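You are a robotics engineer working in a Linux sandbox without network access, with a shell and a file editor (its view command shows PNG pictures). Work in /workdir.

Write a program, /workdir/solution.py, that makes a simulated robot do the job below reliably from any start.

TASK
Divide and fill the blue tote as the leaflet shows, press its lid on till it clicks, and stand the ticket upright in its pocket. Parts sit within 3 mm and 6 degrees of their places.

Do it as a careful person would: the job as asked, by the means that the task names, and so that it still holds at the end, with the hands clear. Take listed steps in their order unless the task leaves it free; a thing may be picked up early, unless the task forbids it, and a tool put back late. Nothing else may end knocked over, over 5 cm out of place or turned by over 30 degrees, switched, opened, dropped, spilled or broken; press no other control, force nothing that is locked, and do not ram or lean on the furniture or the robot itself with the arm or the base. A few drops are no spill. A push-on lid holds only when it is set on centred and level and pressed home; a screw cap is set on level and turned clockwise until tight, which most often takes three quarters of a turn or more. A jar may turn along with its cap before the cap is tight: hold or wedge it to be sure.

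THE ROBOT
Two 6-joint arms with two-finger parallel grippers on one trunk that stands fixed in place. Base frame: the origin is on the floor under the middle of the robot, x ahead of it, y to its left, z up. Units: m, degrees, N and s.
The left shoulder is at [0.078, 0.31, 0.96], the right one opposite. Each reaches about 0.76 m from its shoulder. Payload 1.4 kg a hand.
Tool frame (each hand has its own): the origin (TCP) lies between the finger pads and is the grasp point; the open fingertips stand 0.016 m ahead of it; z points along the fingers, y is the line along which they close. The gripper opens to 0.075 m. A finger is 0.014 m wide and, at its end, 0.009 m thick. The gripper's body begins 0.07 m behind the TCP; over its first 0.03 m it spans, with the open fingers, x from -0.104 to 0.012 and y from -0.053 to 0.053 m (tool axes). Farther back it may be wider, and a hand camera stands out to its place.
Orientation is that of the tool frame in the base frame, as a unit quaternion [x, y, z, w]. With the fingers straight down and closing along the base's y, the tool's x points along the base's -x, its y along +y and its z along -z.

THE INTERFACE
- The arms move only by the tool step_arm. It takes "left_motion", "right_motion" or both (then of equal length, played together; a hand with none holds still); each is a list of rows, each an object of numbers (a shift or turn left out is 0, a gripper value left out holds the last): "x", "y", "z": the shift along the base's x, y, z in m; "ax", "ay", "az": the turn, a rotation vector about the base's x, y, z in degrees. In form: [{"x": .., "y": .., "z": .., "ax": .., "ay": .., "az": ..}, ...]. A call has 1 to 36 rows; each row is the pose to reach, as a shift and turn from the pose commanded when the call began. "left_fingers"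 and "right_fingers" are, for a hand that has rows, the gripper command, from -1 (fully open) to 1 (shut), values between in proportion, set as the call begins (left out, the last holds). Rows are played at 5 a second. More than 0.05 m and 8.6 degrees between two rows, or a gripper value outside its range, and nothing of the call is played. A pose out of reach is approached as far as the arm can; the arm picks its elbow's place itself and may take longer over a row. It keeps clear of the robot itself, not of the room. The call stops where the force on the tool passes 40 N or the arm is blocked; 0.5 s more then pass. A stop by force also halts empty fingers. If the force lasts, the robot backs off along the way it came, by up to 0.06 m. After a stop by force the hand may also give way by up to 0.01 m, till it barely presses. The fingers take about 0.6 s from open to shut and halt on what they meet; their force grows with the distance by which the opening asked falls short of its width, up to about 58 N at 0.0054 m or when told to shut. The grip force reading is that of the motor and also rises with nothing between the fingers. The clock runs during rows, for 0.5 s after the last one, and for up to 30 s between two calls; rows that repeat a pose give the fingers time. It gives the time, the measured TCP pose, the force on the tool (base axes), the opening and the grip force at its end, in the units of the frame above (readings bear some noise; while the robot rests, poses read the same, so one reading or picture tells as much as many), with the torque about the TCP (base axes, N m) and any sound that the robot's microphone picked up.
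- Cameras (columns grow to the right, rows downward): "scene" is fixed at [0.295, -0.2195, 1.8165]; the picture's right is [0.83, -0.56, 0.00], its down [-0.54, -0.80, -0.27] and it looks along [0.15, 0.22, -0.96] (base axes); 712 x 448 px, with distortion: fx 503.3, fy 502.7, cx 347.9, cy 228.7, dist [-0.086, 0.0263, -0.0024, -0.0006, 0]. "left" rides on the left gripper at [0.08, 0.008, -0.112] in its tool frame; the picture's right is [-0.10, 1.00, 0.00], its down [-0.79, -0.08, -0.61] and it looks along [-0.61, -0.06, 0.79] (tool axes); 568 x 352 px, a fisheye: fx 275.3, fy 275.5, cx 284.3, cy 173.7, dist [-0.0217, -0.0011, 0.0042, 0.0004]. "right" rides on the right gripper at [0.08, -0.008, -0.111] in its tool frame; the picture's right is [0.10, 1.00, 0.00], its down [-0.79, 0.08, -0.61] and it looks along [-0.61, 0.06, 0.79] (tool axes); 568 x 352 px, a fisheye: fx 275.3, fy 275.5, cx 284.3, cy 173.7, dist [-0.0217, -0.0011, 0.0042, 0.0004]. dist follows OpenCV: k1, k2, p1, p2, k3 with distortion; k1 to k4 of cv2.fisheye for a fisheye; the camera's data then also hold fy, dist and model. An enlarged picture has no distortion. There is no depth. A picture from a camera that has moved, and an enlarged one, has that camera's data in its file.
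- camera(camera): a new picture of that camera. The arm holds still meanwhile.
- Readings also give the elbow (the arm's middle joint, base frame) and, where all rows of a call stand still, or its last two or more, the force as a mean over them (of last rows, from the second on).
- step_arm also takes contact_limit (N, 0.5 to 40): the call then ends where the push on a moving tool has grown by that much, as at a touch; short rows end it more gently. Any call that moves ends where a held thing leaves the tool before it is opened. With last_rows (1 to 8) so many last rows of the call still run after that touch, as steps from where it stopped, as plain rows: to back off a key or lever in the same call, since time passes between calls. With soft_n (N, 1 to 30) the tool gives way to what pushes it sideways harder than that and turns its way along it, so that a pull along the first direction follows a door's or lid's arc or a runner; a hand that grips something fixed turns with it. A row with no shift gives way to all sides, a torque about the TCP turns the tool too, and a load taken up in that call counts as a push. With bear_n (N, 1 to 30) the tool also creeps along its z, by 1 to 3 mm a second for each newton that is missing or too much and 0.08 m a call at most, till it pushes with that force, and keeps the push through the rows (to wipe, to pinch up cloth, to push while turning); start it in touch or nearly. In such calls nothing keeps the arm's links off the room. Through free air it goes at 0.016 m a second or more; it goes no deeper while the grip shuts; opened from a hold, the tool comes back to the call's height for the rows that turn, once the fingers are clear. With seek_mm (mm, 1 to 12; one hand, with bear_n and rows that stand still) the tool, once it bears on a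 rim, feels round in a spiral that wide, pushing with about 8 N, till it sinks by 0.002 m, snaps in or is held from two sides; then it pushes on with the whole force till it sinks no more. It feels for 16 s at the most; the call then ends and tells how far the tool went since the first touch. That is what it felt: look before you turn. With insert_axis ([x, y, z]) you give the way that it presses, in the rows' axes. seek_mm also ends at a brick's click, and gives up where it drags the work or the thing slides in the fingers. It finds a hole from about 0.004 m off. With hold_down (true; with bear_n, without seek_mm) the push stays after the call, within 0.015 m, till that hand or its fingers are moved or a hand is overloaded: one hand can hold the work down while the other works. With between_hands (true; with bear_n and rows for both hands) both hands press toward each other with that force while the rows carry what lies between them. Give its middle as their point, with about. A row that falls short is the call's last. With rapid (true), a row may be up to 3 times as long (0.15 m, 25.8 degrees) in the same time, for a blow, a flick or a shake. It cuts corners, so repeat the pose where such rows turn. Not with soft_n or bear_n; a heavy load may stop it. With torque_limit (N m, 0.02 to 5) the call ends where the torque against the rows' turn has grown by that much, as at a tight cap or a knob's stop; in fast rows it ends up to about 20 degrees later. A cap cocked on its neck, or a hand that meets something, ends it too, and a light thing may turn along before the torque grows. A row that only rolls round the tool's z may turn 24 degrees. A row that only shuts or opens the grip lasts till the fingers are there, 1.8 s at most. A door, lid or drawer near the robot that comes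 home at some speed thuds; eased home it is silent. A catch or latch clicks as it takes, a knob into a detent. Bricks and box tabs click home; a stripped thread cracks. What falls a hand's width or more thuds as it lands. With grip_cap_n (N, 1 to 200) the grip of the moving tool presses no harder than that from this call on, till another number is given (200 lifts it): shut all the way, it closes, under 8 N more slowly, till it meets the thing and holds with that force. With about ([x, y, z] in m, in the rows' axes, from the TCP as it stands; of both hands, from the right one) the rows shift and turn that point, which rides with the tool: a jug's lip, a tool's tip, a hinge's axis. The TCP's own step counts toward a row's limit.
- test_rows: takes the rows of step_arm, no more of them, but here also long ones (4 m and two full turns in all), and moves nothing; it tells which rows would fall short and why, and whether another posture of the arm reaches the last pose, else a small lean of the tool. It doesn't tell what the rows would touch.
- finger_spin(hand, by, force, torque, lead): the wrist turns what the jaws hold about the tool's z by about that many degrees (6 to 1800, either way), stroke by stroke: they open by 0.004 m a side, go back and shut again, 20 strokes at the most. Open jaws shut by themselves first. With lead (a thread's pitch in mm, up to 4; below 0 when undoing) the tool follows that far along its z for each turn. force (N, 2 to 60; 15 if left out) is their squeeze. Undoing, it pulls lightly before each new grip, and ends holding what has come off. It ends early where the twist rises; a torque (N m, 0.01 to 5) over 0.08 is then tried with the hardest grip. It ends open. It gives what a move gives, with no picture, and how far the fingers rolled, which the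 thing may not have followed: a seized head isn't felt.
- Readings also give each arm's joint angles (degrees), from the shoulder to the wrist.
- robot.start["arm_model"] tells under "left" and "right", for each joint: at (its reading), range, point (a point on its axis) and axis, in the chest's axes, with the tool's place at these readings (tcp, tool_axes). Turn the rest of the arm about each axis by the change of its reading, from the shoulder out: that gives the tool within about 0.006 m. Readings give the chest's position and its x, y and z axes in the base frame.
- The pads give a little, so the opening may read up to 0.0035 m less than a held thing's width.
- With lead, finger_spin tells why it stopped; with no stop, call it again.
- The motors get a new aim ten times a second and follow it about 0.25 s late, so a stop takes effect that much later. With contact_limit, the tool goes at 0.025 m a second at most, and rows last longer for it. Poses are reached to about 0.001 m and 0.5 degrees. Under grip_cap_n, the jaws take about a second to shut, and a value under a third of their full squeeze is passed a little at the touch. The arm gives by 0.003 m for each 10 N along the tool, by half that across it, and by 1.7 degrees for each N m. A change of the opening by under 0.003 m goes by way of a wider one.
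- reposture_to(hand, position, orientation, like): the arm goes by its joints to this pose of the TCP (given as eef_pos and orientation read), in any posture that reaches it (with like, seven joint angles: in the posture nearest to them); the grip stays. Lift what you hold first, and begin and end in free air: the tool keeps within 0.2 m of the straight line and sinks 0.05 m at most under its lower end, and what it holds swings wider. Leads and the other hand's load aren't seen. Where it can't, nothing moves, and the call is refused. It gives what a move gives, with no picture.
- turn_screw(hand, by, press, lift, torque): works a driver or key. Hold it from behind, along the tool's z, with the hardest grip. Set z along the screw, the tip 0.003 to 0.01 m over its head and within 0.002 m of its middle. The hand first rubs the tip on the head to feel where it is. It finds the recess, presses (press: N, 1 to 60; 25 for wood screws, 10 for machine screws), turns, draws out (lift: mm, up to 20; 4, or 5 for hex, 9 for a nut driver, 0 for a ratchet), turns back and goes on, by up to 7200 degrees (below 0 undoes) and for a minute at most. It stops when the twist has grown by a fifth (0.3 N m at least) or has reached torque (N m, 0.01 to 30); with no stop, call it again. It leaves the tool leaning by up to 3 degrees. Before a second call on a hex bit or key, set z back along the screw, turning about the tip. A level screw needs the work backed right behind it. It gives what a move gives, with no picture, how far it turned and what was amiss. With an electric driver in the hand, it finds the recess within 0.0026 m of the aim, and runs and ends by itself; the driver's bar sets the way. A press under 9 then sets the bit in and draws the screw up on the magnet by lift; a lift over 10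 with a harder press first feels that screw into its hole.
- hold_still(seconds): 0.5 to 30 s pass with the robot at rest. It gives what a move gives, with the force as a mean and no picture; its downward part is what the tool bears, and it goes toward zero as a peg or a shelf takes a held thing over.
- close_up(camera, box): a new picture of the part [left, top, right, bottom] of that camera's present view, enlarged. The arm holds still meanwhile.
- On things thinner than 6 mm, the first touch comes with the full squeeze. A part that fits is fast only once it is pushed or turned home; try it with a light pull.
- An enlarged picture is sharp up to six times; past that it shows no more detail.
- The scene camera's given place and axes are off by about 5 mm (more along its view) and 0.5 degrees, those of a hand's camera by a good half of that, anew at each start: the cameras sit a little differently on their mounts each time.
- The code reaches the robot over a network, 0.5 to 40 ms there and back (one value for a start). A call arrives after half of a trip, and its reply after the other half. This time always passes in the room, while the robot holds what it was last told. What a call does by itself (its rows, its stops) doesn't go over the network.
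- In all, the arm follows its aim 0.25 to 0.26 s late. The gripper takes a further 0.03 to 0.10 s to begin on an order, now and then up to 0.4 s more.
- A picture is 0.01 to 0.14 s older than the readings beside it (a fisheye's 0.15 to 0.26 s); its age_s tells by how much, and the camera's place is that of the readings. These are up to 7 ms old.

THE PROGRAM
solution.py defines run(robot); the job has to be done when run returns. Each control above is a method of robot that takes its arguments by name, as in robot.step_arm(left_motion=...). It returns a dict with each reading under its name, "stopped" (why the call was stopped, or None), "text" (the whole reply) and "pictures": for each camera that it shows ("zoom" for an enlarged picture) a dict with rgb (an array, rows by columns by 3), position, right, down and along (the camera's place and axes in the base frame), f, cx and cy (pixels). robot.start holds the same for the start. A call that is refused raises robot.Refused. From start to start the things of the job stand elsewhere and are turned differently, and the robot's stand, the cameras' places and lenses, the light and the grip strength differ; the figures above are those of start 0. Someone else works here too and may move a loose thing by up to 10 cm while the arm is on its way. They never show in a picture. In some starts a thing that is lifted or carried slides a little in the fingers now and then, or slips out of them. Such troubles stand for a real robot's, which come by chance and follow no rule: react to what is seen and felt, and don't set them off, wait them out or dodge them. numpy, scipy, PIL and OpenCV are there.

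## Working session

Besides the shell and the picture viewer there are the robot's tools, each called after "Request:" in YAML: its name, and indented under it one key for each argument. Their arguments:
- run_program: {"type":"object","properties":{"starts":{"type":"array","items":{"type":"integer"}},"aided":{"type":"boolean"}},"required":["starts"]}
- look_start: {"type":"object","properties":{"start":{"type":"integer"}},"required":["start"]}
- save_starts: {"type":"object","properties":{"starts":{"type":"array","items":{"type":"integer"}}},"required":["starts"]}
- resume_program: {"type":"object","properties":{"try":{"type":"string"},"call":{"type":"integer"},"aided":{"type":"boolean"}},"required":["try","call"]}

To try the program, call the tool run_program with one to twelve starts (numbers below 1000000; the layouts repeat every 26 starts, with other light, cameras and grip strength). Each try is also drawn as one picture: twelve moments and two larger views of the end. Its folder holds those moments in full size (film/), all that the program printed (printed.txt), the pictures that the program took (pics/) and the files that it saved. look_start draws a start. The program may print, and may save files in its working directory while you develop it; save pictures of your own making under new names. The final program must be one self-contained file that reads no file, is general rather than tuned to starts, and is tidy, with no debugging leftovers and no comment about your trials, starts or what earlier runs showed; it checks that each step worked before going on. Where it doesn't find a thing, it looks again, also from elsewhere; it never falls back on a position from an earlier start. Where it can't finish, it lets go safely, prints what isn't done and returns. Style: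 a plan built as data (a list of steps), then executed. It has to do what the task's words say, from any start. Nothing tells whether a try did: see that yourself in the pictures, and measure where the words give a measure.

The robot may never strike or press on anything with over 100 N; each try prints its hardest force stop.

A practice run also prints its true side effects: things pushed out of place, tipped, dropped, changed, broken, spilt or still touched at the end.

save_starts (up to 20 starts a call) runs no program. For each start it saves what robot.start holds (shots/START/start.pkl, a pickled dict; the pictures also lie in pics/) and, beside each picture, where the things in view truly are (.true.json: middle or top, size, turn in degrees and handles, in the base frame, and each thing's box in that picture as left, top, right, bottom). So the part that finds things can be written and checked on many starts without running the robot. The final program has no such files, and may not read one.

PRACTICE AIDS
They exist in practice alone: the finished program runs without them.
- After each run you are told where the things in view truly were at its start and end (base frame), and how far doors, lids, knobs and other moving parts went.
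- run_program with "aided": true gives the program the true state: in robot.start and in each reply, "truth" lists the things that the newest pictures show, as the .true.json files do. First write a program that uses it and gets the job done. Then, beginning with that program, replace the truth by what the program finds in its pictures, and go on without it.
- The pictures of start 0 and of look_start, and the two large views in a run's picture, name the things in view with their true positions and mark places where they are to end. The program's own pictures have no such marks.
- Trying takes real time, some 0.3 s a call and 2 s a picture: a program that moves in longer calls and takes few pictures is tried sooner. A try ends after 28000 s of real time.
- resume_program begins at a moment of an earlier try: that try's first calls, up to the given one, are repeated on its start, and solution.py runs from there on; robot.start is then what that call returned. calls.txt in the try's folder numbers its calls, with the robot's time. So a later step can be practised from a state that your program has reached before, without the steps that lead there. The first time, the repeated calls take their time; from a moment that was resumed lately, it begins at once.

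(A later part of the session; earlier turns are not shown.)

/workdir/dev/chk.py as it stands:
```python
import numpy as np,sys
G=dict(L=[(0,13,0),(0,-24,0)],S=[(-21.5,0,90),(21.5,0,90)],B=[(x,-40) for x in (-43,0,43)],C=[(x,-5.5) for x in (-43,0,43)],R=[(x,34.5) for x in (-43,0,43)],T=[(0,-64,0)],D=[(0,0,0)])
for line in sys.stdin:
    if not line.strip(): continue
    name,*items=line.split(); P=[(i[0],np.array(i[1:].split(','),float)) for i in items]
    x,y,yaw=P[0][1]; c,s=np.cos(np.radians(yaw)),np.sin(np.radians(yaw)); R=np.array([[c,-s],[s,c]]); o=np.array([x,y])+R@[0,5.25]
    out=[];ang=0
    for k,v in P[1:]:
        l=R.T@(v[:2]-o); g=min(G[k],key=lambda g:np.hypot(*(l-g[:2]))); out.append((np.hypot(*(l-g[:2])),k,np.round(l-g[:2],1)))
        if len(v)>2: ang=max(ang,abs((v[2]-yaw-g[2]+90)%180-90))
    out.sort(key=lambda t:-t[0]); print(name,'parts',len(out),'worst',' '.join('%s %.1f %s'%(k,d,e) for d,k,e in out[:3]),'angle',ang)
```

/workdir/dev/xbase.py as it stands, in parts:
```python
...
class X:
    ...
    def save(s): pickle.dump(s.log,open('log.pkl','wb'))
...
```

Request:
run_program:
  starts: [274,275,276,277,278,279]

```text
start 274: the program ran to its end; ended at 1000 s after 474 calls; force stops 0; side effects: none; picture: runs/060_start274/film.png
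truly, at the start (base frame, m): blue tote middle [0.372, -0.007, 0.765], turned 89.0 degrees; long divider middle [0.372, 0.239, 0.765], turned -87.0 degrees; short divider middle [0.448, 0.243, 0.765], turned -87.0 degrees; long divider middle [0.41, 0.241, 0.765], turned -87.0 degrees; short divider middle [0.486, 0.245, 0.765], turned -87.0 degrees; blacked spacer tube middle [0.311, 0.14, 0.77], turned -178.0 degrees; blacked spacer tube middle [0.364, -0.26, 0.77], turned 132.0 degrees; blacked spacer tube middle [0.569, -0.312, 0.77], turned 119.0 degrees; grooved chrome ferrule middle [0.657, -0.237, 0.77], turned -59.0 degrees; grooved chrome ferrule middle [0.305, -0.162, 0.77], turned 143.0 degrees; grooved chrome ferrule middle [0.438, -0.3, 0.77], turned 68.0 degrees; anodised grip sleeve middle [0.481, -0.363, 0.77], turned -178.0 degrees; anodised grip sleeve middle [0.537, -0.14, 0.77], turned 5.0 degrees; anodised grip sleeve middle [0.366, -0.17, 0.77], turned 155.0 degrees; batch ticket middle [0.334, 0.238, 0.768], turned -87.0 degrees; tote lid middle [0.544, -0.01, 0.767], turned -90.0 degrees
truly, at the end (base frame, m): blue tote middle [0.372, 0.001, 0.765], turned 137.0 degrees; long divider middle [0.385, 0.015, 0.766], turned -43.0 degrees; short divider middle [0.384, -0.017, 0.766], turned -133.0 degrees; long divider middle [0.359, -0.012, 0.766], turned -43.0 degrees; short divider middle [0.353, 0.012, 0.766], turned -133.0 degrees; blacked spacer tube middle [0.364, 0.056, 0.777], turned -161.0 degrees; blacked spacer tube middle [0.426, -0.002, 0.777], turned 133.0 degrees; blacked spacer tube middle [0.394, 0.028, 0.777], turned 169.0 degrees; grooved chrome ferrule middle [0.405, -0.026, 0.777], turned 159.0 degrees; grooved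 chrome ferrule middle [0.372, 0.003, 0.777], turned 115.0 degrees; anodised grip sleeve middle [0.375, -0.057, 0.777], turned -176.0 degrees; anodised grip sleeve middle [0.315, 0.001, 0.777], turned 159.0 degrees; batch ticket middle [0.412, 0.043, 0.769], turned -43.0 degrees; tote lid middle [0.369, -0.002, 0.809], turned -43.0 degrees; divider stand middle [0.405, 0.241, 0.749], turned -87.0 degrees
The tote is filled and shut, and the ticket stands in its pocket.

start 275: the program ran to its end; ended at 1073 s after 500 calls; force stops 0; side effects: none; picture: runs/060_start275/film.png
truly, at the start (base frame, m): blue tote middle [0.338, 0.015, 0.765], turned 11.0 degrees; long divider middle [0.409, 0.267, 0.765], turned -113.0 degrees; short divider middle [0.479, 0.237, 0.765], turned -113.0 degrees; long divider middle [0.444, 0.252, 0.765], turned -113.0 degrees; short divider middle [0.514, 0.222, 0.765], turned -113.0 degrees; blacked spacer tube middle [0.551, -0.158, 0.77], turned 34.0 degrees; blacked spacer tube middle [0.25, -0.212, 0.77], turned 96.0 degrees; blacked spacer tube middle [0.389, -0.244, 0.77], turned -75.0 degrees; grooved chrome ferrule middle [0.408, -0.148, 0.77], turned 59.0 degrees; grooved chrome ferrule middle [0.262, -0.276, 0.77], turned -118.0 degrees; grooved chrome ferrule middle [0.329, -0.137, 0.77], turned 103.0 degrees; anodised grip sleeve middle [0.282, -0.396, 0.77], turned -131.0 degrees; anodised grip sleeve middle [0.482, -0.335, 0.77], turned -124.0 degrees; anodised grip sleeve middle [0.384, -0.348, 0.77], turned 153.0 degrees; batch ticket middle [0.374, 0.282, 0.768], turned -113.0 degrees; tote lid middle [0.494, 0.04, 0.767], turned -90.0 degrees
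truly, at the end (base frame, m): blue tote middle [0.337, 0.019, 0.765], turned -30.0 degrees; long divider middle [0.346, 0.035, 0.766], turned 150.0 degrees; short divider middle [0.321, 0.034, 0.766], turned 60.0 degrees; long divider middle [0.328, 0.002, 0.766], turned 150.0 degrees; short divider middle [0.358, 0.013, 0.766], turned 60.0 degrees; blacked spacer tube middle [0.319, -0.011, 0.777], turned 64.0 degrees; blacked spacer tube middle [0.282, 0.009, 0.777], turned -29.0 degrees; grooved chrome ferrule middle [0.337, 0.02, 0.777], turned 89.0 degrees; grooved chrome ferrule middle [0.299, 0.04, 0.777], turned 133.0 degrees; anodised grip sleeve middle [0.357, 0.055, 0.777], turned -78.0 degrees; anodised grip sleeve middle [0.319, 0.074, 0.777], turned -72.0 degrees; batch ticket middle [0.309, -0.033, 0.769], turned 151.0 degrees; tote lid middle [0.339, 0.024, 0.808], turned -30.0 degrees; divider stand middle [0.442, 0.253, 0.749], turned -113.0 degrees; nail box middle [0.302, -0.695, 0.751], turned -82.0 degrees; pin packet middle [0.387, -0.695, 0.749], turned -102.0 degrees
Trouble while trying to slot in a long divider: the long divider isn't home in its slots
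Trouble while trying to slot in a long divider: the long divider isn't home in its slots
Trouble while trying to stand a red sleeve in its cell: the red sleeve wasn't where it had been
The tote is filled and shut, and the ticket stands in its pocket.

start 276: the program ran to its end; ended at 953 s after 448 calls; force stops 0; side effects: none; picture: runs/060_start276/film.png
truly, at the start (base frame, m): blue tote middle [0.366, 0.076, 0.765], turned 60.0 degrees; long divider middle [0.325, 0.281, 0.765], turned -93.0 degrees; short divider middle [0.401, 0.278, 0.765], turned -93.0 degrees; long divider middle [0.363, 0.279, 0.765], turned -93.0 degrees; short divider middle [0.439, 0.276, 0.765], turned -93.0 degrees; blacked spacer tube middle [0.309, -0.209, 0.77], turned -2.0 degrees; blacked spacer tube middle [0.355, -0.235, 0.77], turned -75.0 degrees; blacked spacer tube middle [0.371, -0.185, 0.77], turned 57.0 degrees; grooved chrome ferrule middle [0.589, -0.144, 0.77], turned 48.0 degrees; grooved chrome ferrule middle [0.487, -0.144, 0.77], turned 45.0 degrees; grooved chrome ferrule middle [0.545, -0.083, 0.77], turned 27.0 degrees; anodised grip sleeve middle [0.521, -0.301, 0.77], turned 29.0 degrees; anodised grip sleeve middle [0.551, -0.019, 0.77], turned 115.0 degrees; anodised grip sleeve middle [0.433, -0.225, 0.77], turned 15.0 degrees; batch ticket middle [0.287, 0.283, 0.768], turned -93.0 degrees; tote lid middle [0.557, 0.126, 0.767], turned -1.0 degrees
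truly, at the end (base frame, m): blue tote middle [0.365, 0.09, 0.765], turned 145.0 degrees; long divider middle [0.376, 0.105, 0.766], turned -35.0 degrees; short divider middle [0.379, 0.073, 0.766], turned -125.0 degrees; long divider middle [0.355, 0.074, 0.766], turned -35.0 degrees; short divider middle [0.344, 0.097, 0.766], turned -125.0 degrees; blacked spacer tube middle [0.349, 0.142, 0.777], turned 82.0 degrees; blacked spacer tube middle [0.421, 0.094, 0.777], turned -51.0 degrees; blacked spacer tube middle [0.386, 0.119, 0.777], turned 81.0 degrees; grooved chrome ferrule middle [0.33, 0.116, 0.777], turned 87.0 degrees; grooved chrome ferrule middle [0.366, 0.09, 0.777], turned 84.0 degrees; grooved chrome ferrule middle [0.4, 0.065, 0.777], turned 67.0 degrees; anodised grip sleeve middle [0.342, 0.057, 0.777], turned 83.0 degrees; anodised grip sleeve middle [0.308, 0.082, 0.777], turned -176.0 degrees; anodised grip sleeve middle [0.377, 0.033, 0.777], turned 9.0 degrees; batch ticket middle [0.398, 0.137, 0.769], turned -35.0 degrees; tote lid middle [0.362, 0.085, 0.808], turned -34.0 degrees
The tote is filled and shut, and the ticket stands in its pocket.

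start 277: the program ran to its end; ended at 1011 s after 481 calls; force stops 0; side effects: none; picture: runs/060_start277/film.png
truly, at the start (base frame, m): blue tote middle [0.405, 0.043, 0.765], turned 177.0 degrees; long divider middle [0.452, 0.227, 0.765], turned -60.0 degrees; short divider middle [0.518, 0.265, 0.765], turned -60.0 degrees; long divider middle [0.485, 0.246, 0.765], turned -60.0 degrees; short divider middle [0.551, 0.284, 0.765], turned -60.0 degrees; blacked spacer tube middle [0.42, -0.153, 0.77], turned 37.0 degrees; blacked spacer tube middle [0.361, -0.244, 0.77], turned -152.0 degrees; blacked spacer tube middle [0.499, -0.128, 0.77], turned -141.0 degrees; grooved chrome ferrule middle [0.368, -0.117, 0.77], turned -161.0 degrees; grooved chrome ferrule middle [0.511, -0.198, 0.77], turned 62.0 degrees; grooved chrome ferrule middle [0.586, -0.174, 0.77], turned -21.0 degrees; anodised grip sleeve middle [0.503, -0.307, 0.77], turned 46.0 degrees; anodised grip sleeve middle [0.591, -0.079, 0.77], turned -149.0 degrees; anodised grip sleeve middle [0.417, -0.27, 0.77], turned -114.0 degrees; batch ticket middle [0.419, 0.208, 0.768], turned -60.0 degrees; tote lid middle [0.599, 0.038, 0.767], turned -95.0 degrees
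truly, at the end (base frame, m): blue tote middle [0.404, 0.037, 0.765], turned 140.0 degrees; long divider middle [0.393, 0.023, 0.766], turned -40.0 degrees; short divider middle [0.417, 0.019, 0.766], turned -130.0 degrees; long divider middle [0.417, 0.051, 0.766], turned -40.0 degrees; short divider middle [0.384, 0.047, 0.766], turned -130.0 degrees; blacked spacer tube middle [0.457, 0.035, 0.777], turned 29.0 degrees; blacked spacer tube middle [0.393, 0.09, 0.777], turned -85.0 degrees; blacked spacer tube middle [0.426, 0.063, 0.777], turned -120.0 degrees; grooved chrome ferrule middle [0.372, 0.066, 0.777], turned -141.0 degrees; grooved chrome ferrule middle [0.405, 0.039, 0.777], turned 98.0 degrees; anodised grip sleeve middle [0.379, 0.007, 0.777], turned 97.0 degrees; anodised grip sleeve middle [0.412, -0.02, 0.777], turned 95.0 degrees; batch ticket middle [0.443, 0.082, 0.769], turned -40.0 degrees; tote lid middle [0.401, 0.033, 0.808], turned 140.0 degrees; divider stand middle [0.482, 0.244, 0.749], turned -61.0 degrees; nail box middle [0.402, -0.695, 0.751], turned -82.0 degrees
Trouble while trying to stand a red sleeve in its cell: the right arm stopped: stopped in row 9 (right hand): the held thing left the tool; the commanded pose is now the measured one
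The tote is filled and shut, and the ticket stands in its pocket.

start 278: the program ran to its end; ended at 975 s after 460 calls; force stops 1, the hardest at 40 N; side effects: none; picture: runs/060_start278/film.png
truly, at the start (base frame, m): blue tote middle [0.382, 0.128, 0.765], turned -88.0 degrees; long divider middle [0.446, 0.329, 0.765], turned -99.0 degrees; short divider middle [0.521, 0.317, 0.765], turned -99.0 degrees; long divider middle [0.484, 0.323, 0.765], turned -99.0 degrees; short divider middle [0.559, 0.311, 0.765], turned -99.0 degrees; blacked spacer tube middle [0.635, -0.193, 0.77], turned 34.0 degrees; blacked spacer tube middle [0.356, -0.229, 0.77], turned -65.0 degrees; blacked spacer tube middle [0.335, -0.009, 0.77], turned -22.0 degrees; grooved chrome ferrule middle [0.566, -0.066, 0.77], turned -119.0 degrees; grooved chrome ferrule middle [0.439, -0.003, 0.77], turned -73.0 degrees; grooved chrome ferrule middle [0.437, -0.062, 0.77], turned -71.0 degrees; anodised grip sleeve middle [0.523, -0.163, 0.77], turned -128.0 degrees; anodised grip sleeve middle [0.33, -0.071, 0.77], turned 74.0 degrees; anodised grip sleeve middle [0.434, -0.13, 0.77], turned -47.0 degrees; batch ticket middle [0.409, 0.335, 0.768], turned -99.0 degrees; tote lid middle [0.557, 0.147, 0.767], turned -92.0 degrees
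truly, at the end (base frame, m): blue tote middle [0.383, 0.127, 0.765], turned -28.0 degrees; long divider middle [0.392, 0.142, 0.766], turned 152.0 degrees; short divider middle [0.367, 0.141, 0.766], turned 62.0 degrees; long divider middle [0.374, 0.11, 0.766], turned 152.0 degrees; short divider middle [0.405, 0.121, 0.766], turned 62.0 degrees; blacked spacer tube middle [0.404, 0.077, 0.777], turned 64.0 degrees; blacked spacer tube middle [0.329, 0.117, 0.777], turned -18.0 degrees; blacked spacer tube middle [0.367, 0.096, 0.777], turned -6.0 degrees; grooved chrome ferrule middle [0.42, 0.108, 0.777], turned -88.0 degrees; grooved chrome ferrule middle [0.383, 0.127, 0.777], turned -57.0 degrees; grooved chrome ferrule middle [0.346, 0.147, 0.777], turned -40.0 degrees; anodised grip sleeve middle [0.402, 0.163, 0.777], turned -82.0 degrees; anodised grip sleeve middle [0.365, 0.181, 0.777], turned 106.0 degrees; anodised grip sleeve middle [0.44, 0.141, 0.777], turned -31.0 degrees; batch ticket middle [0.357, 0.075, 0.769], turned 152.0 degrees; tote lid middle [0.386, 0.131, 0.808], turned 152.0 degrees
The tote is filled and shut, and the ticket stands in its pocket.

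start 279: the program ran to its end; ended at 966 s after 464 calls; force stops 0; side effects: none; picture: runs/060_start279/film.png
truly, at the start (base frame, m): blue tote middle [0.376, -0.028, 0.765], turned 121.0 degrees; long divider middle [0.452, 0.29, 0.765], turned -109.0 degrees; short divider middle [0.524, 0.265, 0.765], turned -109.0 degrees; long divider middle [0.488, 0.277, 0.765], turned -109.0 degrees; short divider middle [0.56, 0.253, 0.765], turned -109.0 degrees; blacked spacer tube middle [0.629, -0.331, 0.77], turned 39.0 degrees; blacked spacer tube middle [0.521, -0.312, 0.77], turned 146.0 degrees; blacked spacer tube middle [0.535, -0.129, 0.77], turned 51.0 degrees; grooved chrome ferrule middle [0.617, -0.19, 0.77], turned -3.0 degrees; grooved chrome ferrule middle [0.42, -0.159, 0.77], turned -64.0 degrees; grooved chrome ferrule middle [0.493, -0.25, 0.77], turned 66.0 degrees; anodised grip sleeve middle [0.397, -0.282, 0.77], turned -129.0 degrees; anodised grip sleeve middle [0.326, -0.225, 0.77], turned 18.0 degrees; anodised grip sleeve middle [0.439, -0.379, 0.77], turned -8.0 degrees; batch ticket middle [0.416, 0.302, 0.768], turned -109.0 degrees; tote lid middle [0.546, 0.079, 0.767], turned -93.0 degrees
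truly, at the end (base frame, m): blue tote middle [0.37, -0.031, 0.765], turned 132.0 degrees; long divider middle [0.357, -0.043, 0.766], turned 132.0 degrees; long divider middle [0.384, -0.018, 0.766], turned 132.0 degrees; blacked spacer tube middle [0.367, 0.026, 0.777], turned 86.0 degrees; blacked spacer tube middle [0.396, -0.008, 0.777], turned -172.0 degrees; blacked spacer tube middle [0.423, -0.041, 0.777], turned 48.0 degrees; grooved chrome ferrule middle [0.342, 0.002, 0.777], turned 71.0 degrees; grooved chrome ferrule middle [0.399, -0.062, 0.777], turned -37.0 degrees; grooved chrome ferrule middle [0.371, -0.029, 0.777], turned 109.0 degrees; anodised grip sleeve middle [0.368, -0.089, 0.777], turned -133.0 degrees; anodised grip sleeve middle [0.312, -0.026, 0.777], turned 30.0 degrees; anodised grip sleeve middle [0.341, -0.056, 0.777], turned 50.0 degrees; batch ticket middle [0.415, 0.008, 0.769], turned -48.0 degrees; tote lid middle [0.366, -0.034, 0.809], turned -49.0 degrees; divider stand middle [0.488, 0.277, 0.749], turned -108.0 degrees; nail box middle [0.352, -0.695, 0.751], turned -82.0 degrees
The tote is filled and shut, and the ticket stands in its pocket.
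```

```bash
cd /workdir/dev; python3 chk.py <<'EOF'
274 t372,1,137 L385,15,-43 S384,-17,-133 L359,-12,-43 S353,12,-133 B364,56 B426,-2 B394,28 C405,-26 C372,3 R375,-57 R315,1 T412,43,-43 D369,-2,-43
275 t337,19,-30 L346,35,150 S321,34,60 L328,2,150 S358,13,60 B319,-11 B282,9 C337,20 C299,40 R357,55 R319,74 T309,-33,151 D339,24,-30
276 t365,90,145 L376,105,-35 S379,73,-125 L355,74,-35 S344,97,-125 B349,142 B421,94 B386,119 C330,116 C366,90 C400,65 R342,57 R308,82 R377,33 T398,137,-35 D362,85,-34
277 t404,37,140 L393,23,-40 S417,19,-130 L417,51,-40 S384,47,-130 B457,35 B393,90 B426,63 C372,66 C405,39 R379,7 R412,-20 T443,82,-40 D401,33,140
278 t383,127,-28 L392,142,152 S367,141,62 L374,110,152 S405,121,62 B404,77 B329,117 B367,96 C420,108 C383,127 C346,147 R402,163 R365,181 R440,141 T357,75,152 D386,131,152
279 t370,-31,132 L357,-43,132 L384,-18,132 B367,26 B396,-8 B423,-41 C342,2 C399,-62 C371,-29 R368,-89 R312,-26 R341,-56 T415,8,-48 D366,-34,-49
EOF
cd /workdir; grep -n -i -B1 -A1 "stop" runs/060_start278/calls.txt | cut -c1-260 | head -12
python3 -B - <<'EOF'
from PIL import Image
ims=[Image.open(f'/workdir/runs/060_start{s}/film.png').convert('RGB') for s in range(274,280)]
w,h=ims[0].size; print(w,h)
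k=900/w; o=Image.new('RGB',(1800,int(h*k)*3))
for i,m in enumerate(ims): o.paste(m.resize((900,int(h*k))),(900*(i%2),int(h*k)*(i//2)))
o.save('/workdir/dev/sheet060.png')
EOF
cmp solution.py runs/060_start278/solution.py && echo same; rm -rf __pycache__
```

```text
274 parts 13 worst C 2.5 [ 0.5 -2.5] B 2.3 [ 2.3 -0. ] C 1.8 [ 1.4 -1.2] angle 0
275 parts 12 worst T 1.8 [ 1.8 -0.3] R 1.6 [-0.7  1.4] B 1.5 [ 0.4 -1.4] angle 1.0
276 parts 15 worst B 1.3 [-0.1  1.3] T 1.3 [-0.1  1.3] B 1.2 [-0.6 -1.1] angle 1.0
277 parts 13 worst B 2.5 [1.1 2.2] C 2.0 [ 0.5 -1.9] C 1.4 [ 0.2 -1.4] angle 0
278 parts 15 worst R 1.8 [ 1.8 -0.5] C 1.6 [-1.4  0.8] T 1.6 [1.5 0.6] angle 0
279 parts 13 worst B 2.1 [0.1 2.1] C 2.0 [ 0.8 -1.8] B 1.8 [ 1.4 -1.2] angle 1.0
1280 1000
same
```

View /workdir/dev/sheet060.png

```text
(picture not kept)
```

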